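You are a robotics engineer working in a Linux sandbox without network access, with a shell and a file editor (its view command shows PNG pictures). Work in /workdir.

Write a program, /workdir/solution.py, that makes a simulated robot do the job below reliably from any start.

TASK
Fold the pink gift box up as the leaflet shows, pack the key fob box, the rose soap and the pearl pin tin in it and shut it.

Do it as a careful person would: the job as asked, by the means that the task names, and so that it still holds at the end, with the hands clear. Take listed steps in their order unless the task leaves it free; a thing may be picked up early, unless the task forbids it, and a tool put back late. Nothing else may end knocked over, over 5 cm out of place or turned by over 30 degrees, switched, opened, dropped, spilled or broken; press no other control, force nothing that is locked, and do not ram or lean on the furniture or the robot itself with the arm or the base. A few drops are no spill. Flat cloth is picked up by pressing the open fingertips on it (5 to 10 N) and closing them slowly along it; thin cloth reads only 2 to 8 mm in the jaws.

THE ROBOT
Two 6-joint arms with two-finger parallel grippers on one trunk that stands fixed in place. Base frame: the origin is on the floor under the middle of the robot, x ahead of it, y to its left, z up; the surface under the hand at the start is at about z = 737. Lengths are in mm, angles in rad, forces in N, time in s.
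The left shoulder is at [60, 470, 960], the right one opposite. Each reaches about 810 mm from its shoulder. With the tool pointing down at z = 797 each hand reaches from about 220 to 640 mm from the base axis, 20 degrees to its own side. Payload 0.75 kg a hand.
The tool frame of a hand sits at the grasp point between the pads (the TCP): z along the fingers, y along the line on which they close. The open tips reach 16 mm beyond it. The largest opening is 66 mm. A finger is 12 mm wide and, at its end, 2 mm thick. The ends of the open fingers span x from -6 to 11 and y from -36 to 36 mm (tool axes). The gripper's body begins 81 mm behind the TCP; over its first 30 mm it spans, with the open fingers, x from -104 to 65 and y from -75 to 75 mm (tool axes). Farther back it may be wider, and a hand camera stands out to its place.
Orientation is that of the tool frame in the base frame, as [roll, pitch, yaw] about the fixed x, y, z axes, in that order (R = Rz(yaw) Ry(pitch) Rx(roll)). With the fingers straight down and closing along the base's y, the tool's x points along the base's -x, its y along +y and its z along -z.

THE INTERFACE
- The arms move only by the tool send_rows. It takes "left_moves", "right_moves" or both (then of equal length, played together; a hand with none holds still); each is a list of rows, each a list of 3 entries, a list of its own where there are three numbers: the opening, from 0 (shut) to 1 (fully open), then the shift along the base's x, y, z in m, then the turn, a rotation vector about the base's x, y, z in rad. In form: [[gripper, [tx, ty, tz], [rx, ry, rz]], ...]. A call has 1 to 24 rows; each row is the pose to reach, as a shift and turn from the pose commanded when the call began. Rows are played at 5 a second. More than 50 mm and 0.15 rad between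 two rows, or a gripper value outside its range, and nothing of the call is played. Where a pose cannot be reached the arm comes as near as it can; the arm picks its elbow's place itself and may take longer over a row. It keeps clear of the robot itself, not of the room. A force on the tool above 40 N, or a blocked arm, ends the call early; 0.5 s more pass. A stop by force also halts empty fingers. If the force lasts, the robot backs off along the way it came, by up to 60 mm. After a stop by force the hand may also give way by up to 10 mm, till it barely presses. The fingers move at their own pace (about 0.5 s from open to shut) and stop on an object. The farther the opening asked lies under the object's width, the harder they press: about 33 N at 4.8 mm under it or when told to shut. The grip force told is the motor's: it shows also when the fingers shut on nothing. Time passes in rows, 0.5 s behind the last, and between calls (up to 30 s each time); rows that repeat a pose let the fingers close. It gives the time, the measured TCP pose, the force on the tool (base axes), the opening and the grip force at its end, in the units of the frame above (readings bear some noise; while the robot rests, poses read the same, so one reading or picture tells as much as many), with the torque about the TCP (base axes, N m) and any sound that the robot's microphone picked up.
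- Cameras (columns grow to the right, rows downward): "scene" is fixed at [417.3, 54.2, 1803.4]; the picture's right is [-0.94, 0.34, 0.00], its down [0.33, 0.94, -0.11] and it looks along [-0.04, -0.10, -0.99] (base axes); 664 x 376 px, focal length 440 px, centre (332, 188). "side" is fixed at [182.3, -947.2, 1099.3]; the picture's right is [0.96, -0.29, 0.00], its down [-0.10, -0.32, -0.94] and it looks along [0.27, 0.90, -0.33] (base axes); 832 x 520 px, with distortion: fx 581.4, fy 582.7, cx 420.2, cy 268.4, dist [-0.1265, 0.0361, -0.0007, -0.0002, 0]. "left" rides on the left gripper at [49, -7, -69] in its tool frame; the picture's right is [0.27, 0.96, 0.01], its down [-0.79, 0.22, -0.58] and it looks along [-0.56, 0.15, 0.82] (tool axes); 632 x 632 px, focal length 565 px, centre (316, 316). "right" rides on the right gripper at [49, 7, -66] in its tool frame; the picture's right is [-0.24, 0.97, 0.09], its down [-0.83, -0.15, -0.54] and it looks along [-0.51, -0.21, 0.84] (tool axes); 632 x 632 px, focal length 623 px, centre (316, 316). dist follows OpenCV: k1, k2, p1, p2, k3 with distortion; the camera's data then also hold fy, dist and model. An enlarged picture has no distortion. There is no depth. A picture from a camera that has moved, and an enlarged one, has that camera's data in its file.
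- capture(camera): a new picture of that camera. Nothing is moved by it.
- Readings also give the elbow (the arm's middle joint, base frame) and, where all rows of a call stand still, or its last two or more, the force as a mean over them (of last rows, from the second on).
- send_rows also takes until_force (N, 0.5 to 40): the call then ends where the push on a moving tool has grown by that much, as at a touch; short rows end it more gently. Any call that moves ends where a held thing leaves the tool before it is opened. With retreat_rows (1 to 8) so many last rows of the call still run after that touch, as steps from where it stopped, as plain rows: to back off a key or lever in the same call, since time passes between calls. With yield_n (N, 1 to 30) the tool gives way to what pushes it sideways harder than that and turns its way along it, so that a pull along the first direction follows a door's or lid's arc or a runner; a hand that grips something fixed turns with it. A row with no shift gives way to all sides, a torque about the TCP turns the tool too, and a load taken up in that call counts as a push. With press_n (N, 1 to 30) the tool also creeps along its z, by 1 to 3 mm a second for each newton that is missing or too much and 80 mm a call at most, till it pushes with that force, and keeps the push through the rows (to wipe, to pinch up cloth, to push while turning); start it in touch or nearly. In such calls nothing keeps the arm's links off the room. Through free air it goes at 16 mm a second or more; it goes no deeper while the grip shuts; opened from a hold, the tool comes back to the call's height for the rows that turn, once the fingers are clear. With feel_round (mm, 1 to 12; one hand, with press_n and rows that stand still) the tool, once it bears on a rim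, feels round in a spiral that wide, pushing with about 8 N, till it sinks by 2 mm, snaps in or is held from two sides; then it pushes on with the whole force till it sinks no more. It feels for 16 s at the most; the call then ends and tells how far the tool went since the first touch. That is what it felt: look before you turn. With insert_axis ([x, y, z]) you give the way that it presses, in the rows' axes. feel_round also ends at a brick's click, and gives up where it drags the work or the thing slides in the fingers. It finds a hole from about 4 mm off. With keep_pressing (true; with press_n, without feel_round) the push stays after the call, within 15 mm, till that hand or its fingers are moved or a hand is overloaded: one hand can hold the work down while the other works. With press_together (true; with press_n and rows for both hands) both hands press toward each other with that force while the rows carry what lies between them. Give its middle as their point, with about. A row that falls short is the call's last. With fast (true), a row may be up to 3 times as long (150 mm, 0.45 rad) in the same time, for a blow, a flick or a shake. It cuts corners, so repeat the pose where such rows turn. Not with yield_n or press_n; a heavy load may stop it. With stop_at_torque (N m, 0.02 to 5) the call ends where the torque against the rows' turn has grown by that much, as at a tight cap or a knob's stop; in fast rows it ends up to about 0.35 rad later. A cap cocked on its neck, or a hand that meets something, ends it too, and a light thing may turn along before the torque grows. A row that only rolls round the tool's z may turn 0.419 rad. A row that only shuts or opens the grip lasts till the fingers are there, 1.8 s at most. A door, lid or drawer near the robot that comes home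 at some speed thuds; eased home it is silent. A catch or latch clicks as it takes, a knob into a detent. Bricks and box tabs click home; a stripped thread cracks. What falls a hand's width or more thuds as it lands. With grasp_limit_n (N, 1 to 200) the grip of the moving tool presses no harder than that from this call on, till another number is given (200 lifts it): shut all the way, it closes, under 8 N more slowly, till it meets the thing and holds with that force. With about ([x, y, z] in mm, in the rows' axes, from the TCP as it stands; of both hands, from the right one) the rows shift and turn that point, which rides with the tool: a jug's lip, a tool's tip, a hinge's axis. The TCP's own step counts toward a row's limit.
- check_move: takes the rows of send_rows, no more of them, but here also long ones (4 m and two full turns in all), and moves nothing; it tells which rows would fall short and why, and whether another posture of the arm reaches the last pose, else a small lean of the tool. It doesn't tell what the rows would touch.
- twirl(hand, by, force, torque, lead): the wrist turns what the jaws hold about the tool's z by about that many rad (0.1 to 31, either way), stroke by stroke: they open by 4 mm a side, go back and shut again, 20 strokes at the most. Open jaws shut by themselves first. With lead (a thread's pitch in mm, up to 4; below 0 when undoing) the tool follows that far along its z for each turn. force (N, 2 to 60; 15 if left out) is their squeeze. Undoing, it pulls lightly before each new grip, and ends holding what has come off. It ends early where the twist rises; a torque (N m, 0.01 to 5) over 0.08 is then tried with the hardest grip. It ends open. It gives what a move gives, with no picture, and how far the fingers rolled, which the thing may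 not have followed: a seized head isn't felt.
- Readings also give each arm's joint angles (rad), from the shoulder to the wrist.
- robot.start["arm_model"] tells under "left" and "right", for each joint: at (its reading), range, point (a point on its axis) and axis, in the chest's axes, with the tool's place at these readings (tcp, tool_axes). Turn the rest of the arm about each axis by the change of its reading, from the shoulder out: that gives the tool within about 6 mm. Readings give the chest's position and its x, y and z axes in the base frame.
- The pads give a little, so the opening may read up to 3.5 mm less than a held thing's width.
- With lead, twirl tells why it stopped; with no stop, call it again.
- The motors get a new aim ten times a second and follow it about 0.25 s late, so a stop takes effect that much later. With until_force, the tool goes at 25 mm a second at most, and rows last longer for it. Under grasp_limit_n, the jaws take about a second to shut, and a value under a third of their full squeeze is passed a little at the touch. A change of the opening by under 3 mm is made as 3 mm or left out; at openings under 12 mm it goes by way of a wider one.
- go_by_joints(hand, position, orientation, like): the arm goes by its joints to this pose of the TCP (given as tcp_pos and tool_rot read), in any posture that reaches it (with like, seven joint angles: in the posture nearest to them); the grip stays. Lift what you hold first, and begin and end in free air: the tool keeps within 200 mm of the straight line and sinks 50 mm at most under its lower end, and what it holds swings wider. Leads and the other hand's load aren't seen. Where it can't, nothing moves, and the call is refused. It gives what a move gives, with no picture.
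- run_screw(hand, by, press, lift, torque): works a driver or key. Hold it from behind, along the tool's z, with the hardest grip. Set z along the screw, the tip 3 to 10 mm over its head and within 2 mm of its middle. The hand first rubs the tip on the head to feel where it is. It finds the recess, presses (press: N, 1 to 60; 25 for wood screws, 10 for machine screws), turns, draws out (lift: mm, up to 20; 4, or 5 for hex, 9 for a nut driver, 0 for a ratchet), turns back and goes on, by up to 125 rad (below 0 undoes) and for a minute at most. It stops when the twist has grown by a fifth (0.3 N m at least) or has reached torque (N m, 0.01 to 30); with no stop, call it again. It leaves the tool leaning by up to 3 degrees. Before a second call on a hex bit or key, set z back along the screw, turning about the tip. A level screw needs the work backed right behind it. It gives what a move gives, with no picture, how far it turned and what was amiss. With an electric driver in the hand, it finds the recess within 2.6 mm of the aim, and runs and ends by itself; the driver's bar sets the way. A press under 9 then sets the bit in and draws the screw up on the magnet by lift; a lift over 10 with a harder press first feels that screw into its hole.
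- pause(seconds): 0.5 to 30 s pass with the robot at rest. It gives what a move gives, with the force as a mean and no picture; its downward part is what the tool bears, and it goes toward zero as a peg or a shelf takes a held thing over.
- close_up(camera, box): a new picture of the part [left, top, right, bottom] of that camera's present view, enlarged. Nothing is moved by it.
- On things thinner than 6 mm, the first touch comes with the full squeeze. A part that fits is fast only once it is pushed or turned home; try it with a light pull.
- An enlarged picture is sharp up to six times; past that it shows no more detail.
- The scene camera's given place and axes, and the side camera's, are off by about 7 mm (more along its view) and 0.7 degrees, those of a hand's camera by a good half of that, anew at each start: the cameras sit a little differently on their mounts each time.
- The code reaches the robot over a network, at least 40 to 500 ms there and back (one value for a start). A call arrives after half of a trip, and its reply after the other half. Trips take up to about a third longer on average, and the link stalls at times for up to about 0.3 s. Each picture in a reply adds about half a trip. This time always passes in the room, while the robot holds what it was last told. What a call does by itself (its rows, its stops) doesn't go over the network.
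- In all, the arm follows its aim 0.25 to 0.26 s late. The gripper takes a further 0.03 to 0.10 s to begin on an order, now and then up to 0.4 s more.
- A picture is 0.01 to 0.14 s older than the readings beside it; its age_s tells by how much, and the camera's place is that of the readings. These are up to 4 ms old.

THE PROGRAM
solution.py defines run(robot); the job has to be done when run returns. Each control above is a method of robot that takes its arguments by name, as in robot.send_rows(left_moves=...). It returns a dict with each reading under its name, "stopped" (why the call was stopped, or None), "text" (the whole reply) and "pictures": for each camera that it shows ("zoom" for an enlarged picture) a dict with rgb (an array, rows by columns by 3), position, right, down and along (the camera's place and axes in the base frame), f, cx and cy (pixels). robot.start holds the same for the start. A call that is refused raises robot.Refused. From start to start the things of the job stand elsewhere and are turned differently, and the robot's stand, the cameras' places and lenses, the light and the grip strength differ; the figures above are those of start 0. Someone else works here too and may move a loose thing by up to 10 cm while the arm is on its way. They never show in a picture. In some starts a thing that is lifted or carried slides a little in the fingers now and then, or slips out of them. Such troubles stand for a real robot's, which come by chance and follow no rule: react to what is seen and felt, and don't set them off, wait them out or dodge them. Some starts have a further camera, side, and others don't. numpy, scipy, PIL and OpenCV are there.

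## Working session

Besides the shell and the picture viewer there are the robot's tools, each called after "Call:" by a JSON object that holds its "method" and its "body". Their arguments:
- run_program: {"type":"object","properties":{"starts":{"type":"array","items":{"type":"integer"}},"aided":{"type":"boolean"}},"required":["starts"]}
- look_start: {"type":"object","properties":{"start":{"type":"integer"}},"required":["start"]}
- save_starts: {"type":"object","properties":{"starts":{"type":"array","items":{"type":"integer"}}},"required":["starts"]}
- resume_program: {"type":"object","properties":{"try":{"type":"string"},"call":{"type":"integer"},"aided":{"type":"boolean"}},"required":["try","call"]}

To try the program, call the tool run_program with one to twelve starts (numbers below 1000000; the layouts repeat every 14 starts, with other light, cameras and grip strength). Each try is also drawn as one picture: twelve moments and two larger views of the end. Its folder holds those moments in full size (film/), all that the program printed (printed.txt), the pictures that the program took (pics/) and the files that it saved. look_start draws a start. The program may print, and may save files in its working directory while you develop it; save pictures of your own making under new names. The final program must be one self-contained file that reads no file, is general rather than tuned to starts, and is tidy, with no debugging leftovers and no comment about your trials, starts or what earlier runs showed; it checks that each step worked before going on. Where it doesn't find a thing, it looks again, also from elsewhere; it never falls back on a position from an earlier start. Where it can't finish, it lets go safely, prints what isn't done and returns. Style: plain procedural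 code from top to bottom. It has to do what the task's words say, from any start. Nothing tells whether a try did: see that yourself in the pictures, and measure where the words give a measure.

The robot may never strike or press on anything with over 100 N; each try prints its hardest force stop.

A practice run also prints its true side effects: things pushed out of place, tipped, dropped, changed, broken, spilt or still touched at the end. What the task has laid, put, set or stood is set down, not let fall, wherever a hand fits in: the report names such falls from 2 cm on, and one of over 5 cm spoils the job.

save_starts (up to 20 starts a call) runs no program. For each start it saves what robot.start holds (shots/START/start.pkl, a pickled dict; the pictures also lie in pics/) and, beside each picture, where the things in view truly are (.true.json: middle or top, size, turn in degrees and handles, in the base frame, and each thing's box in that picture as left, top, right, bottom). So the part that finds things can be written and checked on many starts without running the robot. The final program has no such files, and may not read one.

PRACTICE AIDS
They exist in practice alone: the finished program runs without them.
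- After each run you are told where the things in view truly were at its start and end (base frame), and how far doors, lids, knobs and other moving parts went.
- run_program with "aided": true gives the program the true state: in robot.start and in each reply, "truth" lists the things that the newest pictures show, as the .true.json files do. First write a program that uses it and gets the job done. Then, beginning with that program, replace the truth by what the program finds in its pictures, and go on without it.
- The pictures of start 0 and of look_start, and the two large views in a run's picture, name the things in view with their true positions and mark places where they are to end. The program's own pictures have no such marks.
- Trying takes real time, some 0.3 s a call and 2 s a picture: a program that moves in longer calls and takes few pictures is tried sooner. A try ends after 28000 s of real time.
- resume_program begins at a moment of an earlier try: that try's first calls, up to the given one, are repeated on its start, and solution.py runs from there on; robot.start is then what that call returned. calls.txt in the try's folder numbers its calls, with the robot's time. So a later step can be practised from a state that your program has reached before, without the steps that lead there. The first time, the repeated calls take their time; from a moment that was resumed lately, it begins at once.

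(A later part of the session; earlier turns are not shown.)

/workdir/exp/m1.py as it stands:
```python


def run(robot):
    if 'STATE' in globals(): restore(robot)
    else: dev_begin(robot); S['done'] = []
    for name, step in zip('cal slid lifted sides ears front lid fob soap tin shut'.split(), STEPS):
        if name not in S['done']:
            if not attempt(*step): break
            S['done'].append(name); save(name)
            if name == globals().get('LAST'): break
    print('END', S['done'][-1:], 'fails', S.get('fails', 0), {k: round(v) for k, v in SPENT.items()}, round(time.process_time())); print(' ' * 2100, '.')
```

Call:
{"method": "run_program", "body": {"starts": [2,8,13,7,9,10], "aided": true}}

```text
start 2: the program ran to its end; ended at 947 s after 489 calls; force stops 0; side effects: none; picture: runs/073_start2/film.png
truly, at the start (base frame, mm): pink gift box middle [387.0, -42.0, 735.0], turned 152.0 degrees; key fob box middle [602.0, 343.0, 743.0], turned -88.0 degrees; pink gift box inside top [386.0, -44.0, 736.0], turned 152.0 degrees; rose soap middle [484.0, 272.0, 743.0], turned 171.0 degrees; pearl pin tin middle [412.0, 308.0, 742.0], turned 148.0 degrees; pink gift box back wall middle [336.0, -137.0, 735.0], turned to -0.0 degrees (shut 90.0, open 0.0); pink gift box right side middle [288.0, 11.0, 735.0], turned to -0.0 degrees (shut 90.0, open 0.0); pink gift box right back ear middle [237.0, -83.0, 735.0], turned to 0.0 degrees (shut 90.0, open 0.0); pink gift box left side middle [487.0, -96.0, 735.0], turned to -0.0 degrees (shut 90.0, open 0.0); pink gift box front wall middle [439.0, 53.0, 735.0], turned to -0.0 degrees (shut 90.0, open 0.0); pink gift box left back ear middle [436.0, -190.0, 735.0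], turned to 0.0 degrees (shut 90.0, open 0.0); pink gift box right front ear middle [339.0, 106.0, 735.0], turned to -0.0 degrees (shut 90.0, open 0.0); pink gift box wall top middle [453.0, 80.0, 735.0], turned to -0.0 degrees (shut 90.0, open 0.0); pink gift box lid middle [287.0, -228.0, 735.0], turned to 0.0 degrees (shut 90.0, open 0.0); pink gift box left front ear middle [538.0, -1.0, 735.0], turned to -0.0 degrees (shut 90.0, open 0.0); pink gift box right lid wing middle [195.0, -183.0, 735.0], turned to 0.0 degrees (shut 90.0, open 0.0)
truly, at the end (base frame, mm): pink gift box middle [373.0, 35.0, 735.0], turned -179.0 degrees; key fob box middle [602.0, 343.0, 743.0], turned -88.0 degrees; pink gift box inside top [373.0, 33.0, 736.0], turned -179.0 degrees; rose soap middle [484.0, 272.0, 743.0], turned 171.0 degrees; pearl pin tin middle [412.0, 308.0, 742.0], turned 148.0 degrees; grey plug middle [305.0, -496.0, 739.0], turned -7.0 degrees
truly, parts that move: pink gift box back wall turns from 90 (shut) to 0 (open) degrees: -0 at the start, -2.1 to 36.7 on the way, 36.7 at the end; pink gift box right side turns from 90 (shut) to 0 (open) degrees: -0 at the start, -0 to 155.7 on the way, 89.3 at the end; pink gift box right back ear turns from 90 (shut) to 0 (open) degrees: 0 at the start, -52.5 to 156.3 on the way, 85.1 at the end; pink gift box left side turns from 90 (shut) to 0 (open) degrees: -0 at the start, -0 to 155.9 on the way, 89.3 at the end; pink gift box front wall turns from 90 (shut) to 0 (open) degrees: -0 at the start, -4.2 to 90.6 on the way, 89.7 at the end; pink gift box left back ear turns from 90 (shut) to 0 (open) degrees: 0 at the start, -50.6 to 155.9 on the way, 85.1 at the end; pink gift box right front ear turns from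 90 (shut) to 0 (open) degrees: -0 at the start, -52.2 to 155.9 on the way, 89.6 at the end; pink gift box wall top turns from 90 (shut) to 0 (open) degrees: -0 at the start, -0.1 to 80.3 on the way, 74.1 at the end
9 182] moved [ 1 -1  1] err [0 0 1] bw 36(37) lid 9(7)
[481] FAILED lid=7 box[0. 0.] -1 t0 | l [  1.6 -77.2  19.3] e[-1.6  1.7 -0.7] F[ 2. -3. 18.] | r [ 95.5 660.4 319.7] e[3.6 3.7 5. ] F[-1.  1. -3.]
[('crease_lid', 1214), ('require', 20)]
Could not crease the back wall, the wings and the flap: the lid does not stay up
END ['front'] fails 5 {'send_rows': 996, 'capture': 8, 'close_up': 37} 34
                                                                                                                                                                                                                                                                                                                                                                                                                                                                                                                                                                                                                                                                                                                                                                                                                                                                                                                                                                                                                                                                                                                                                                                                                                                                                                                                                                                                                                                                                                                                                                                                                                                                                                                                                                                                                                                           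                                                                                                                                                                                                                                                                                                                          .

start 8: the program ran to its end; ended at 939 s after 483 calls; force stops 0; side effects: none; picture: runs/073_start8/film.png
truly, at the start (base frame, mm): pink gift box middle [423.0, -93.0, 734.0], turned -143.0 degrees; key fob box middle [589.0, 160.0, 742.0], turned 51.0 degrees; pink gift box inside top [424.0, -95.0, 735.0], turned -143.0 degrees; rose soap middle [327.0, 167.0, 743.0], turned 11.0 degrees; pearl pin tin middle [529.0, 56.0, 741.0], turned -84.0 degrees; pink gift box right side middle [332.0, -161.0, 734.0], turned to 0.0 degrees (shut 90.0, open 0.0); pink gift box right front ear middle [268.0, -75.0, 734.0], turned to -0.0 degrees (shut 90.0, open 0.0); pink gift box front wall middle [358.0, -7.0, 734.0], turned to -0.0 degrees (shut 90.0, open 0.0); pink gift box wall top middle [340.0, 17.0, 734.0], turned to -0.0 degrees (shut 90.0, open 0.0); pink gift box right back ear middle [397.0, -247.0, 734.0], turned to 0.0 degrees (shut 90.0, open 0.0); pink gift box inner wall middle [323.0, 41.0, 734.0], turned to -0.0 degrees (shut 90.0, open 0.0); pink gift box back wall middle [488.0, -180.0, 734.0], turned to -0.0 degrees (shut 90.0, open 0.0); pink gift box left front ear middle [449.0, 60.0, 734.0], turned to -0.0 degrees (shut 90.0, open 0.0); pink gift box left side middle [514.0, -26.0, 734.0], turned to -0.0 degrees (shut 90.0, open 0.0); pink gift box right lid wing middle [469.0, -327.0, 734.0], turned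 to 0.0 degrees (shut 90.0, open 0.0); pink gift box left back ear middle [578.0, -112.0, 734.0], turned to 0.0 degrees (shut 90.0, open 0.0)
truly, at the end (base frame, mm): pink gift box middle [357.0, 41.0, 734.0], turned 179.0 degrees; key fob box middle [589.0, 160.0, 742.0], turned 51.0 degrees; pink gift box inside top [357.0, 39.0, 735.0], turned 179.0 degrees; rose soap middle [377.0, 251.0, 743.0], turned 11.0 degrees; pearl pin tin middle [484.0, 212.0, 741.0], turned -106.0 degrees; grey plug middle [406.0, -715.0, 738.0], turned 0.0 degrees
truly, parts that move: pink gift box right side turns from 90 (shut) to 0 (open) degrees: 0 at the start, 0 to 151.4 on the way, 88.7 at the end; pink gift box right front ear turns from 90 (shut) to 0 (open) degrees: -0 at the start, -36.6 to 158.7 on the way, 89.6 at the end; pink gift box front wall turns from 90 (shut) to 0 (open) degrees: -0 at the start, -2.4 to 90.6 on the way, 89.7 at the end; pink gift box wall top turns from 90 (shut) to 0 (open) degrees: -0 at the start, -0.1 to 80.2 on the way, 72.5 at the end; pink gift box right back ear turns from 90 (shut) to 0 (open) degrees: 0 at the start, -33.8 to 152.5 on the way, 84.4 at the end; pink gift box inner wall turns from 90 (shut) to 0 (open) degrees: -0 at the start, -0 to 129.6 on the way, 106.3 at the end; pink gift box back wall turns from 90 (shut) to 0 (open) degrees: -0 at the start, -2.1 to 88.3 on the way, 37.2 at the end; pink gift box left front ear turns from 90 (shut) to 0 (open) degrees: -0 at the start, -56.9 to 154.4 on the way, 89.6 at the end
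9] moved [-2  0  0] err [0 1 0] bw 37(37) lid 7(5)
[475] FAILED lid=5 box[0. 1.] -0 t0 | l [  0.9 -78.3  18.3] e[ 1.2 -2.6 -1.7] F[ 2. -1. 16.] | r [ 62.3 666.2 319. ] e[-1.4  2.2  3.8] F[-1. -1. -3.]
[('crease_lid', 1214), ('require', 20)]
Could not crease the back wall, the wings and the flap: the lid does not stay up
END ['front'] fails 4 {'send_rows': 965, 'capture': 14, 'close_up': 37} 34
                                                                                                                                                                                                                                                                                                                                                                                                                                                                                                                                                                                                                                                                                                                                                                                                                                                                                                                                                                                                                                                                                                                                                                                                                                                                                                                                                                                                                                                                                                                                                                                                                                                                                                                                                                                                                                                                                                                                                                                                                                                                                   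                                                                                                  .

start 13: the program ran to its end; ended at 1148 s after 536 calls; force stops 0; side effects: none; picture: runs/073_start13/film.png
truly, at the start (base frame, mm): pink gift box middle [465.0, -59.0, 737.0], turned -176.0 degrees; key fob box middle [577.0, 200.0, 745.0], turned 102.0 degrees; pink gift box inside top [466.0, -60.0, 738.0], turned -176.0 degrees; rose soap middle [476.0, 221.0, 745.0], turned 178.0 degrees; pearl pin tin middle [267.0, 47.0, 745.0], turned -42.0 degrees; pink gift box right front ear middle [346.0, 42.0, 737.0], turned to -0.0 degrees (shut 90.0, open 0.0); pink gift box right side middle [353.0, -66.0, 737.0], turned to -0.0 degrees (shut 90.0, open 0.0); pink gift box right back ear middle [359.0, -173.0, 737.0], turned to 0.0 degrees (shut 90.0, open 0.0); pink gift box inner wall middle [455.0, 109.0, 737.0], turned to -0.0 degrees (shut 90.0, open 0.0); pink gift box wall top middle [457.0, 79.0, 737.0], turned to -0.0 degrees (shut 90.0, open 0.0); pink gift box front wall middle [459.0, 49.0, 737.0], turned to -0.0 degrees (shut 90.0, open 0.0); pink gift box back wall middle [472.0, -167.0, 737.0], turned to -0.0 degrees (shut 90.0, open 0.0); pink gift box right lid wing middle [376.0, -279.0, 737.0], turned to 0.0 degrees (shut 90.0, open 0.0); pink gift box lid middle [479.0, -270.0, 737.0], turned to 0.0 degrees (shut 90.0, open 0.0); pink gift box left front ear middle [572.0, 56.0, 737.0], turned to -0.0 degrees (shut 90.0, open 0.0); pink gift box left side middle [578.0, -52.0, 737.0], turned to -0.0 degrees (shut 90.0, open 0.0)
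truly, at the end (base frame, mm): pink gift box middle [357.0, 47.0, 737.0], turned -179.0 degrees; key fob box middle [577.0, 200.0, 745.0], turned 102.0 degrees; pink gift box inside top [357.0, 46.0, 738.0], turned -179.0 degrees; rose soap middle [476.0, 221.0, 745.0], turned 178.0 degrees; pearl pin tin middle [321.0, 250.0, 745.0], turned -42.0 degrees; grey plug middle [384.0, -682.0, 741.0], turned 6.0 degrees
truly, parts that move: pink gift box right front ear turns from 90 (shut) to 0 (open) degrees: -0 at the start, -63.1 to 158 on the way, 89.6 at the end; pink gift box right side turns from 90 (shut) to 0 (open) degrees: -0 at the start, -0 to 159.4 on the way, 88.7 at the end; pink gift box right back ear turns from 90 (shut) to 0 (open) degrees: 0 at the start, -63.3 to 152.3 on the way, 84.4 at the end; pink gift box inner wall turns from 90 (shut) to 0 (open) degrees: -0 at the start, -0 to 128.1 on the way, 105.6 at the end; pink gift box wall top turns from 90 (shut) to 0 (open) degrees: -0 at the start, -0.1 to 79.7 on the way, 73.3 at the end; pink gift box front wall turns from 90 (shut) to 0 (open) degrees: -0 at the start, -4.5 to 90.6 on the way, 89.7 at the end; pink gift box back wall turns from 90 (shut) to 0 (open) degrees: -0 at the start, -1.9 to 90.5 on the way, 37.2 at the end; pink gift box right lid wing turns from 90 (shut) to 0 (open) degrees: 0 at the start, 0 to 1.5 on the way, 1.3 at the end
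ed [1 0 0] err [-2 -1  0] bw 36(37) lid 5(0)
[528] FAILED bw=37 lid=0 box[-2. -1.] -0 t0 | l [  5.3 -79.1  18.8] e[-1.2 -3.3 -1.2] F[ 3. -3. 19.] | r [ 82.8 668.5 318.1] e[3.9 4.  4.8] F[-0.  0. -3.]
[('crease_lid', 1214), ('require', 20)]
Could not crease the back wall, the wings and the flap: the lid does not stay up
END ['front'] fails 6 {'send_rows': 1160, 'capture': 11, 'close_up': 43} 36
                                                                                                                                                                                                                                                                                                                                                                                                                                                                                                                                                                                                                                                                                                                                                                                                                                                                                                                                                                                                                                                                                                                                                                                                                                                                                                                                                                                                                                                                                                                                                                                                                                                                                                                                                                                                                                                                                                                                                                                                                                                                                   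                                                                                                  .

start 7: the program ran to its end; ended at 935 s after 488 calls; force stops 0; side effects: none; picture: runs/073_start7/film.png
truly, at the start (base frame, mm): pink gift box middle [326.0, -194.0, 737.0], turned 157.0 degrees; key fob box middle [377.0, 89.0, 746.0], turned 172.0 degrees; pink gift box inside top [325.0, -196.0, 738.0], turned 157.0 degrees; rose soap middle [537.0, -26.0, 745.0], turned 16.0 degrees; pearl pin tin middle [529.0, -186.0, 745.0], turned 82.0 degrees; pink gift box left back ear middle [387.0, -337.0, 737.0], turned to 0.0 degrees (shut 90.0, open 0.0); pink gift box left side middle [430.0, -238.0, 737.0], turned to -0.0 degrees (shut 90.0, open 0.0); pink gift box back wall middle [283.0, -294.0, 737.0], turned to -0.0 degrees (shut 90.0, open 0.0); pink gift box left lid wing middle [336.0, -432.0, 737.0], turned to 0.0 degrees (shut 90.0, open 0.0); pink gift box left front ear middle [472.0, -139.0, 737.0], turned to -0.0 degrees (shut 90.0, open 0.0); box leaflet middle [521.0, -542.0, 868.0], turned -131.0 degrees; pink gift box lid middle [243.0, -388.0, 737.0], turned to 0.0 degrees (shut 90.0, open 0.0); pink gift box front wall middle [368.0, -94.0, 737.0], turned to -0.0 degrees (shut 90.0, open 0.0); pink gift box right front ear middle [264.0, -51.0, 737.0], turned to -0.0 degrees (shut 90.0, open 0.0); pink gift box wall top middle [380.0, -67.0, 737.0], turned to -0.0 degrees (shut 90.0, open 0.0); pink gift box right back ear middle [180.0, -249.0, 737.0], turned to 0.0 degrees (shut 90.0, open 0.0)
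truly, at the end (base frame, mm): pink gift box middle [354.0, 44.0, 737.0], turned -179.0 degrees; key fob box middle [492.0, 234.0, 746.0], turned 172.0 degrees; pink gift box inside top [354.0, 42.0, 738.0], turned -179.0 degrees; rose soap middle [587.0, -115.0, 745.0], turned 45.0 degrees; pearl pin tin middle [546.0, -201.0, 745.0], turned 72.0 degrees; box leaflet middle [521.0, -542.0, 868.0], turned -131.0 degrees; pink gift box lid flap middle [357.0, -216.0, 879.0], turned to 1.4 degrees (shut 90.0, open 0.0)
truly, parts that move: pink gift box left back ear turns from 90 (shut) to 0 (open) degrees: 0 at the start, -46.7 to 156.3 on the way, 85 at the end; pink gift box left side turns from 90 (shut) to 0 (open) degrees: -0 at the start, -0 to 154.6 on the way, 89.2 at the end; pink gift box back wall turns from 90 (shut) to 0 (open) degrees: -0 at the start, -2.1 to 90.4 on the way, 37.3 at the end; pink gift box left lid wing turns from 90 (shut) to 0 (open) degrees: 0 at the start, 0 to 0.1 on the way, 0.1 at the end; pink gift box left front ear turns from 90 (shut) to 0 (open) degrees: -0 at the start, -46.5 to 156.9 on the way, 89.6 at the end; pink gift box lid turns from 90 (shut) to 0 (open) degrees: 0 at the start, -1 to 13.7 on the way, 1.5 at the end; pink gift box front wall turns from 90 (shut) to 0 (open) degrees: -0 at the start, -3 to 90.6 on the way, 89.7 at the end; pink gift box right front ear turns from 90 (shut) to 0 (open) degrees: -0 at the start, -55.6 to 159.2 on the way, 89.6 at the end
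 moved [-2 -0  0] err [ 0  1 -0] bw 36(37) lid 3(2)
[480] FAILED lid=2 box[0. 1.] 0 t0 | l [  1.7 -77.   18.7] e[ 2.3  0.9 -1.3] F[ 1. -3. 18.] | r [ 76.7 662.1 316.1] e[ 0.4 -0.6  3.1] F[-1. -0. -3.]
[('crease_lid', 1214), ('require', 20)]
Could not crease the back wall, the wings and the flap: the lid does not stay up
END ['front'] fails 4 {'send_rows': 956, 'capture': 14, 'close_up': 31} 34
                                                                                                                                                                                                                                                                                                                                                                                                                                                                                                                                                                                                                                                                                                                                                                                                                                                                                                                                                                                                                                                                                                                                                                                                                                                                                                                                                                                                                                                                                                                                                                                                                                                                                                                                                                                                                                                                                                                                                                                                                                                                                   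                                                                                                  .

start 9: the program ran to its end; ended at 1028 s after 467 calls; force stops 0; side effects: none; picture: runs/073_start9/film.png
truly, at the start (base frame, mm): pink gift box middle [404.0, -90.0, 733.0], turned 17.0 degrees; key fob box middle [476.0, 358.0, 741.0], turned -176.0 degrees; pink gift box inside top [404.0, -88.0, 735.0], turned 17.0 degrees; rose soap middle [387.0, 352.0, 742.0], turned -89.0 degrees; pearl pin tin middle [265.0, 401.0, 741.0], turned 35.0 degrees; pink gift box lid flap middle [311.0, 205.0, 733.0], turned to 0.0 degrees (shut 90.0, open 0.0); pink gift box left back ear middle [264.0, -21.0, 733.0], turned to 0.0 degrees (shut 90.0, open 0.0); pink gift box left side middle [296.0, -124.0, 733.0], turned to -0.0 degrees (shut 90.0, open 0.0); pink gift box back wall middle [372.0, 13.0, 733.0], turned to -0.0 degrees (shut 90.0, open 0.0); pink gift box lid middle [341.0, 112.0, 733.0], turned to 0.0 degrees (shut 90.0, open 0.0); pink gift box right lid wing middle [438.0, 146.0, 733.0], turned to 0.0 degrees (shut 90.0, open 0.0); pink gift box left lid wing middle [242.0, 84.0, 733.0], turned to 0.0 degrees (shut 90.0, open 0.0); pink gift box left front ear middle [329.0, -226.0, 733.0], turned to -0.0 degrees (shut 90.0, open 0.0); pink gift box right back ear middle [480.0, 47.0, 733.0], turned to 0.0 degrees (shut 90.0, open 0.0); pink gift box front wall middle [437.0, -193.0, 733.0], turned to -0.0 degrees (shut 90.0, open 0.0); pink gift box right side middle [512.0, -56.0, 733.0], turned to -0.0 degrees (shut 90.0, open 0.0)
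truly, at the end (base frame, mm): pink gift box middle [357.0, -39.0, 733.0], turned 0.0 degrees; key fob box middle [499.0, 393.0, 741.0], turned -176.0 degrees; pink gift box inside top [357.0, -37.0, 735.0], turned 0.0 degrees; rose soap middle [384.0, 432.0, 742.0], turned -88.0 degrees; pearl pin tin middle [265.0, 401.0, 741.0], turned 35.0 degrees; grey plug middle [340.0, -465.0, 738.0], turned 1.0 degrees
truly, parts that move: pink gift box lid flap turns from 90 (shut) to 0 (open) degrees: 0 at the start, -3 to 2.4 on the way, 1.4 at the end; pink gift box left back ear turns from 90 (shut) to 0 (open) degrees: 0 at the start, -49.4 to 154.7 on the way, 85.3 at the end; pink gift box left side turns from 90 (shut) to 0 (open) degrees: -0 at the start, -0 to 155.5 on the way, 89.5 at the end; pink gift box back wall turns from 90 (shut) to 0 (open) degrees: -0 at the start, -2 to 90.5 on the way, 36.9 at the end; pink gift box lid turns from 90 (shut) to 0 (open) degrees: 0 at the start, -1.5 to 13 on the way, -0.7 at the end; pink gift box right lid wing turns from 90 (shut) to 0 (open) degrees: 0 at the start, 0 to 0.1 on the way, 0.1 at the end; pink gift box left lid wing turns from 90 (shut) to 0 (open) degrees: 0 at the start, 0 to 0.1 on the way, 0.1 at the end; pink gift box left front ear turns from 90 (shut) to 0 (open) degrees: -0 at the start, -50.3 to 154.4 on the way, 89.6 at the end
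1 -0] err [-0  0 -1] bw 38(37) lid -1(-1)
[459] FAILED bw=37 lid=-1 box[ 0. -0.] 1 t0 | l [-85.1 671.  323.7] e[-4.1  9.9  8.9] F[-1.  1. -2.] | r [ -1.1 -78.2  18.2] e[-0.5 -1.1 -1.8] F[-2. -2. 16.]
[('crease_lid', 1214), ('require', 20)]
Could not crease the back wall, the wings and the flap: the lid does not stay up
END ['front'] fails 4 {'send_rows': 1008, 'capture': 16, 'close_up': 48} 34
                                                                                                                                                                                                                                                                                                                                                                                                                                                                                                                                                                                                                                                                                                                                                                                                                                                                                                                                                                                                                                                                                                                                                                                                                                                                                                                                                                                                                                                                                                                                                                                                                                                                                                                                                                                                                                                                                                                                                                                                                                                                                   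                                                                                                  .

start 10: the program ran to its end; ended at 1052 s after 537 calls; force stops 0; side effects: none; picture: runs/073_start10/film.png
truly, at the start (base frame, mm): pink gift box middle [401.0, -68.0, 739.0], turned 150.0 degrees; key fob box middle [507.0, 230.0, 747.0], turned -21.0 degrees; pink gift box inside top [400.0, -70.0, 740.0], turned 150.0 degrees; rose soap middle [295.0, 312.0, 747.0], turned 125.0 degrees; pearl pin tin middle [400.0, 308.0, 746.0], turned 67.0 degrees; pink gift box back wall middle [347.0, -162.0, 739.0], turned to -0.0 degrees (shut 90.0, open 0.0); pink gift box right side middle [303.0, -12.0, 739.0], turned to -0.0 degrees (shut 90.0, open 0.0); pink gift box right back ear middle [250.0, -105.0, 739.0], turned to 0.0 degrees (shut 90.0, open 0.0); pink gift box front wall middle [455.0, 26.0, 739.0], turned to -0.0 degrees (shut 90.0, open 0.0); pink gift box left side middle [499.0, -125.0, 739.0], turned to -0.0 degrees (shut 90.0, open 0.0); pink gift box right front ear middle [357.0, 81.0, 739.0], turned to -0.0 degrees (shut 90.0, open 0.0); pink gift box left back ear middle [446.0, -218.0, 739.0], turned to 0.0 degrees (shut 90.0, open 0.0); pink gift box lid middle [296.0, -252.0, 739.0], turned to 0.0 degrees (shut 90.0, open 0.0); pink gift box wall top middle [470.0, 51.0, 739.0], turned to -0.0 degrees (shut 90.0, open 0.0); pink gift box right lid wing middle [206.0, -204.0, 739.0], turned to 0.0 degrees (shut 90.0, open 0.0); pink gift box inner wall middle [485.0, 77.0, 739.0], turned to -0.0 degrees (shut 90.0, open 0.0)
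truly, at the end (base frame, mm): pink gift box middle [349.0, 33.0, 739.0], turned 173.0 degrees; key fob box middle [382.0, 29.0, 750.0], turned -96.0 degrees; pink gift box inside top [348.0, 31.0, 740.0], turned 173.0 degrees; rose soap middle [316.0, 58.0, 750.0], turned 174.0 degrees; pearl pin tin middle [314.0, -4.0, 749.0], turned 71.0 degrees; grey plug middle [221.0, -563.0, 743.0], turned -6.0 degrees; pink gift box lid flap middle [314.0, -251.0, 794.0], turned to 76.5 degrees (shut 90.0, open 0.0)
truly, parts that move: pink gift box back wall turns from 90 (shut) to 0 (open) degrees: -0 at the start, -2 to 34.4 on the way, 5.5 at the end; pink gift box right side turns from 90 (shut) to 0 (open) degrees: -0 at the start, -0 to 154.2 on the way, 88.7 at the end; pink gift box right back ear turns from 90 (shut) to 0 (open) degrees: 0 at the start, -47.3 to 154 on the way, 83.1 at the end; pink gift box front wall turns from 90 (shut) to 0 (open) degrees: -0 at the start, -3.9 to 90.6 on the way, 89.7 at the end; pink gift box left side turns from 90 (shut) to 0 (open) degrees: -0 at the start, -0 to 154.5 on the way, 88.7 at the end; pink gift box right front ear turns from 90 (shut) to 0 (open) degrees: -0 at the start, -47 to 158.5 on the way, 89.6 at the end; pink gift box left back ear turns from 90 (shut) to 0 (open) degrees: 0 at the start, -46.6 to 155.1 on the way, 83.2 at the end; pink gift box lid turns from 90 (shut) to 0 (open) degrees: 0 at the start, -2.3 to 36.4 on the way, 5.3 at the end
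 1.] | l [  1.2 -51.5 108.9] e[ 1.2  0.5 -1.1] F[ 4. -6. -0.]
[533] pressed  box[ 11. -15.] -7 t0 | r [45.3 27.1 62.8] e[ 45.3 -33.5   5.8] F[4. 4. 2.] | l [ -1.1 -55.9  55.3] e[-1.1 -0.9 -0.7] F[-1.  1.  2.]
[537] LOOK [343  22 174] moved [-12   7  -6] err [-1 -8  1] bw 3(~6) lid 151(~5)
SAVED shut call 537
END ['shut'] fails 2 {'send_rows': 1058, 'capture': 13, 'close_up': 37, 'pause': 2} 42
                                                                                                                                                                                                                                                                                                                                                                                                                                                                                                                                                                                                                                                                                                                                                                                                                                                                                                                                                                                                                                                                                                                                                                                                                                                                                                                                                                                                                                                                                                                                                                                                                                                                                                                                                                                                                                                                                                                                                                                                                                                                                   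                                                                                                  .
```

```bash
cd /workdir && wc -l src/*.py exp/m1.py && cat src/a_head.py src/b_arm.py
```

```text
   51 src/a_head.py
  252 src/b_arm.py
   91 src/c_see.py
  198 src/d_cal.py
  150 src/e_track.py
  360 src/f_fold.py
  127 src/g_lid.py
   86 src/h_gift.py
  217 src/h_pack.py
   62 src/i_shut.py
   59 src/j_run.py
   50 src/kin.py
   75 src/lib0.py
   60 src/vis0.py
  155 src/z_dev.py
   11 exp/m1.py
 2004 total
"""Fold the pink mailer box, pack the three gifts and shut it."""
import re

import cv2
import numpy as np
from scipy.optimize import least_squares
from scipy.spatial.transform import Rotation

HANDS = ('left', 'right')
OTHER = {'left': 'right', 'right': 'left'}
X, Y, Z = np.eye(3)
TABLE = 737.0  # rough height of the table; the calibration finds the true one

# What the program knows at the moment: readings, commands, calibration, box.
S = {}


def require(good, trouble):
    if not good:
        raise RuntimeError(trouble)


# ---------------------------------------------------------------- geometry

def unit(v):
    return np.asarray(v, float) / np.linalg.norm(v)


def rot(v):
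    return cv2.Rodrigues(np.asarray(v, float))[0]


def rvec(R):
    return Rotation.from_matrix(R).as_rotvec()


def turn(axis, degrees):
    return rot(np.radians(degrees) * np.asarray(axis, float))


def cross(a, b):
    return np.array([a[1] * b[2] - a[2] * b[1], a[2] * b[0] - a[0] * b[2], a[0] * b[1] - a[1] * b[0]])


def frame(z, x):
    """Tool axes with the fingers along z and the tool's x as near to x as can be."""
    z = unit(z)
    x = unit(x - z * (z @ x))
    return np.column_stack([x, cross(z, x), z])


# ---------------------------------------------------------------- the arms

MIRROR = {'left': -1.0, 'right': 1.0}
SHOULDER = {'left': np.array([60.0, 470.0, 960.0]), 'right': np.array([60.0, -470.0, 960.0])}
UPPER, BEND, FORE, WRIST = 305.85, 0.1960, 300.0, 199.8
FLANGE = np.array([[0.0, 0.0, 1.0], [0.0, 1.0, 0.0], [-1.0, 0.0, 0.0]])
TIP = np.array([3.0, 0.0, 15.0])  # middle of the fingers' ends, in tool axes
OPENING = 66.0
# How far friction lets each joint trail its command, and how far it sags per N m.
SLACK = np.radians([0.13, 0.72, 0.38, 0.14, 0.18, 0.15])
SAG = np.radians([0.0, 0.125, 0.14, 0.6, 0.28, 2.0])
STIFFNESS = np.array([100.0, 265.0, 227.0, 78.0, 37.0, 10.4])  # N m per rad


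def fk(h, q):
    """TCP and tool axes for six joint angles."""
    R = rot(MIRROR[h] * q[0] * Z)
    p = SHOULDER[h] + R @ rot((q[1] + BEND) * Y)[:, 2] * UPPER
    R = R @ rot((q[1] + q[2] - np.pi / 2) * Y)
    p = p + R[:, 0] * FORE
    R = R @ rot(MIRROR[h] * q[3] * X) @ rot(q[4] * Y) @ rot(MIRROR[h] * q[5] * X)
    return p + R[:, 0] * WRIST, R @ FLANGE


def ik(h, p, R):
    """Joint angles, elbow up, for a pose of the TCP."""
    m = MIRROR[h]
    w = p - WRIST * R[:, 2] - SHOULDER[h]
    d = np.clip(np.linalg.norm(w), 50, UPPER + FORE - 0.01)
    yaw = np.arctan2(w[1], w[0])
    lean = np.arctan2(np.hypot(w[0], w[1]), w[2]) - np.arccos((UPPER**2 + d**2 - FORE**2) / (2 * UPPER * d)) - BEND
    elbow = np.pi - np.arccos((UPPER**2 + FORE**2 - d**2) / (2 * UPPER * FORE)) + BEND
    M = (rot(yaw * Z) @ rot((lean + elbow - np.pi / 2) * Y)).T @ R @ FLANGE.T
    return np.array([m * yaw, lean, elbow, m * np.arctan2(M[1, 0], -M[2, 0]),
                     np.arccos(np.clip(M[0, 0], -1, 1)), m * np.arctan2(M[0, 1], M[0, 2])])


def sag(h, q):
    """How far the arm's weight turns each joint past its command."""
    def energy(q):
        p, R = fk(h, q)
        return 9.81e-3 * (1.35 * p[2] - 193.4 * R[2, 2] - 9 * R[2, 0] + 260 * np.cos(q[1] + BEND))
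    here = energy(q)
    return SAG * np.array([0.0] + [(here - energy(q + 1e-4 * e)) / 1e-4 for e in np.eye(6)[1:]])


def read_pose(h, reply=None):
    reply = reply or S['reply']
    return np.array(reply[h + '_tcp_pos'], float), Rotation.from_euler('xyz', reply[h + '_tool_rot']).as_matrix()


def tip_pose(h, q):
    """True place of the fingertips, and the tool's axes, at these joint readings."""
    p, R = fk(h, q + S['offset'][h])
    return p + R @ TIP, R


def tip_joints(h, tip, R, force=None):
    """Joint readings for a fingertip pose; with a force, the aim that makes the tips press so there."""
    q = ik(h, tip - R @ TIP, R) - S['offset'][h]
    if force is None or not np.any(force):
        return q
    here = tip_pose(h, q)[0]
    levers = np.array([tip_pose(h, q + 1e-4 * e)[0] - here for e in np.eye(6)]) * 10
    return q + levers @ force / STIFFNESS


def tip_now(h):
    return tip_pose(h, ik(h, *read_pose(h)))[0]


def aim(h):
    """The fingertip pose that the hand was last sent to."""
    return S['goal'][h][:2]


def take_over(h):
    """Make the hand's present pose the one that further moves begin from."""
    q = ik(h, *read_pose(h))
    S['aim'][h] = q
    S['drag'][h], S['bias'][h], S['free bias'][h] = np.zeros((3, 6))
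    S['command'][h] = fk(h, q - 0.5 * sag(h, q))
    S['goal'][h] = tip_pose(h, q) + (np.zeros(3),)


def begin(robot):
    S.clear()
    S.update(robot=robot, reply=robot.start, aim={}, goal={}, drag={}, bias={}, command={}, mount={}, fingers={},
             offset={h: np.zeros(6) for h in HANDS}, grip={h: 1.0 for h in HANDS})
    S.update({'free bias': {}}, scene=np.zeros(6), whole=view_of(robot.start, 'scene'), table={}, gifts={},
             clicks=0, angle=dict.fromkeys(PANELS, 0.0))
    for h in HANDS:
        take_over(h)


def commands(h, path):
    """Poses to command so that the soft joints follow the path of (joints, grip, whether it bears down)."""
    out = []
    for q, grip, load in path:
        S['drag'][h] = np.clip(S['drag'][h] + (q - S['aim'][h]) / 6e-4, -1, 1)
        if load:
            S['drag'][h][1] = 1
        S['aim'][h], S['grip'][h] = q, grip
        out.append(fk(h, q - sag(h, q) + SLACK * S['drag'][h] - S['bias'][h]) + (grip,))
    return out


def split_long_rows(poses, longest=48):
    """Put rows in between wherever a step is longer than the robot takes."""
    last = dict(S['command'])
    out = {h: [] for h in poses}
    for row in zip(*poses.values()):
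        steps = [(p - last[h][0], rvec(R @ last[h][1].T)) for h, (p, R, _) in zip(poses, row)]
        n = 1 + int(max(max(np.linalg.norm(d) / longest, np.linalg.norm(w) / 0.145) for d, w in steps))
        for h, (p, R, grip), (d, w) in zip(poses, row, steps):
            out[h] += [(last[h][0] + d * k / n, rot(w * k / n) @ last[h][1], grip) for k in range(1, n + 1)]
            last[h] = p, R
    return out


def send(poses, **options):
    """One call of rows to these poses."""
    for h, part in poses.items():
        p0, R0 = S['command'][h]
        options[h + '_moves'] = [[float(g), ((p - p0) / 1000).tolist(), rvec(R @ R0.T).tolist()] for p, R, g in part]
        S['command'][h] = part[-1][:2]
    S['reply'] = S['robot'].send_rows(**options)
    S['clicks'] += S['reply']['text'].count('click')


def drive(paths, exact, rest=1, **options):
    """Play paths of the hands. The miss of the hands named in exact is learnt at the end.

    After a stop, a hand that only held on takes up its hold again; a stop of a moving hand is an error."""
    n = max(len(path) for path in paths.values()) + rest
    poses = split_long_rows({h: commands(h, (path + path[-1:] * n)[:n]) for h, path in paths.items()})
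    stops = 0
    while any(poses.values()):
        send({h: poses[h][:20] for h in poses}, **options)
        done, stopped = 20, S['reply']['stopped'] or ''
        short = [float(mm) + 50 * float(rad) for mm, rad in re.findall(r'short by ([\d.]+) mm and ([\d.]+)', S['reply']['text'])]
        if stopped:
            done, stops = int(re.search(r'row (\d+)', stopped + 'row 20')[1]), stops + 1
            idle = {h: [S['command'][h] + (S['grip'][h],)] for h in HANDS if h not in poses}
            S['command'] = {h: read_pose(h) for h in HANDS}
            if idle:
                send(split_long_rows(idle, 8))
        if stops > 2 or max(short, default=0) > 6 or 'left the tool' not in stopped and any(h + ' hand' in stopped for h in poses):
            for h in poses:
                take_over(h)
            raise RuntimeError(stopped or 'a pose is out of reach')
        poses = split_long_rows({h: poses[h][done:] for h in poses})
    for h in exact:
        S['bias'][h] = S['bias'][h] + 0.8 * (ik(h, *read_pose(h)) - S['aim'][h])


def to(tip=None, axes=None, grip=None, force=(0, 0, 0)):
    """A way point; what is left out stays as it is, but for the force."""
    return tip, axes, grip, np.array(force, float)


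def line(h, points, speed):
    """Path of (joints, grip) along straight lines through way points, or through places of the tips."""
    (p0, R0, f0), grip = S['goal'][h], S['grip'][h]
    path = []
    for point in points:
        p, R, g, f = point if isinstance(point, tuple) else to(point)
        p, R, grip = p0 if p is None else p, R0 if R is None else R, grip if g is None else g
        w = rvec(R @ R0.T)
        n = 1 + int(max(np.linalg.norm(p - p0) * 5 / speed, np.linalg.norm(w) / 0.13, np.linalg.norm(f - f0) / 6))
        for t in np.arange(1, n + 1) / n:
            path.append((tip_joints(h, p0 + (p - p0) * t, rot(w * t) @ R0, f0 + (f - f0) * t), grip, f[2] < 0))
        p0, R0, f0 = S['goal'][h] = p, R, f
    return path


def move(h, *points, speed=160):
    """Move a hand through the air."""
    drive({h: line(h, points, speed)}, [h], rest=2)
    S['free bias'][h] = S['bias'][h]


def insist(h, *points, speed=50):
    """Move a hand against a resistance: what it falls short by is added to its next move."""
    drive({h: line(h, points, speed)}, [h], rest=2)


def push(h, *points, speed=50, **options):
    """Move a hand that is, or comes, in touch with something."""
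    drive({h: line(h, points, speed)}, [], **options)


def effort(h):
    """The force at the fingertips that the learnt miss stands for."""
    q = S['aim'][h]
    levers = np.array([tip_pose(h, q + 1e-4 * e)[0] - tip_pose(h, q)[0] for e in np.eye(6)]) * 10
    return np.linalg.lstsq(levers, -S['bias'][h] * STIFFNESS, rcond=None)[0]


def relax(h):
    """Forget the miss that a hand has learnt while it pushed on something."""
    S['bias'][h] = S['free bias'][h]


def swing(goals, grip=None):
    """Take hands by their joints to poses (tip, axes) in the free air."""
    paths = {}
    for h, (tip, R) in goals.items():
        q0, q1 = S['aim'][h], tip_joints(h, tip, R)
        n = 2 + int(max(np.linalg.norm(tip - aim(h)[0]) / 38, np.abs(q1 - q0).max() / 0.12))
        paths[h] = [(q0 + (q1 - q0) * k / n, S['grip'][h] if grip is None else grip, False) for k in range(1, n + 1)]
        S['goal'][h] = tip, R, np.zeros(3)
    drive(paths, list(goals), rest=3)
    S['free bias'].update({h: S['bias'][h] for h in goals})


def heading(h, p):
    """Level direction from a shoulder to a point."""
    return unit((p - SHOULDER[h]) * [1, 1, 0])


def park(*hands):
    """Take hands up and aside, out of the scene camera's view of the work."""
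    places = {h: SHOULDER[h] + [230, -150 * MIRROR[h], 90] for h in hands}
    swing({h: (p, frame(-Z, -heading(h, p))) for h, p in places.items()})


def strain(h, tip, R):
    """0 for a pose that the arm takes with ease, over 1 for one that it should not be sent to."""
    q = np.degrees(tip_joints(h, tip, R))
    return max(0, (75 - q[2]) / 40, (q[2] - 150) / 18, (q[1] - 48) / 19, (40 - q[4]) / 24, (q[4] - 105) / 16,
               (abs(q[3]) - 90) / 50, (abs(q[5]) - 145) / 24)


def easiest(h, poses, tilts=range(-25, 26, 5), liked=0):
    """The turn of the tool, by half a roll or about its closing line, with which these poses are the easiest."""
    choices = []
    for roll in (0, 180):
        for tilt in tilts:
            change = turn(Y, tilt) @ turn(Z, roll)
            rolls = [tip_joints(h, p, R @ change)[5] for p, R in poses]
            worst = max(strain(h, p, R @ change) for p, R in poses) + 5 * (np.abs(np.diff(rolls + rolls[-1:])).max() > np.pi)
            choices.append((2 * worst**2 + abs(tilt - liked) / 60 + np.abs(rolls).mean() / 10, change))
    return min(choices, key=lambda c: c[0])[1]


def together(speed=50, exact=(), **points):
    """Move both hands at once, each through its own way points, so that they end together."""
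    paths = {h: line(h, points[h], speed) for h in points}
    n = max(len(path) for path in paths.values())
    drive({h: [path[k * len(path) // n] for k in range(n)] for h, path in paths.items()}, exact, rest=1 + bool(exact))
```

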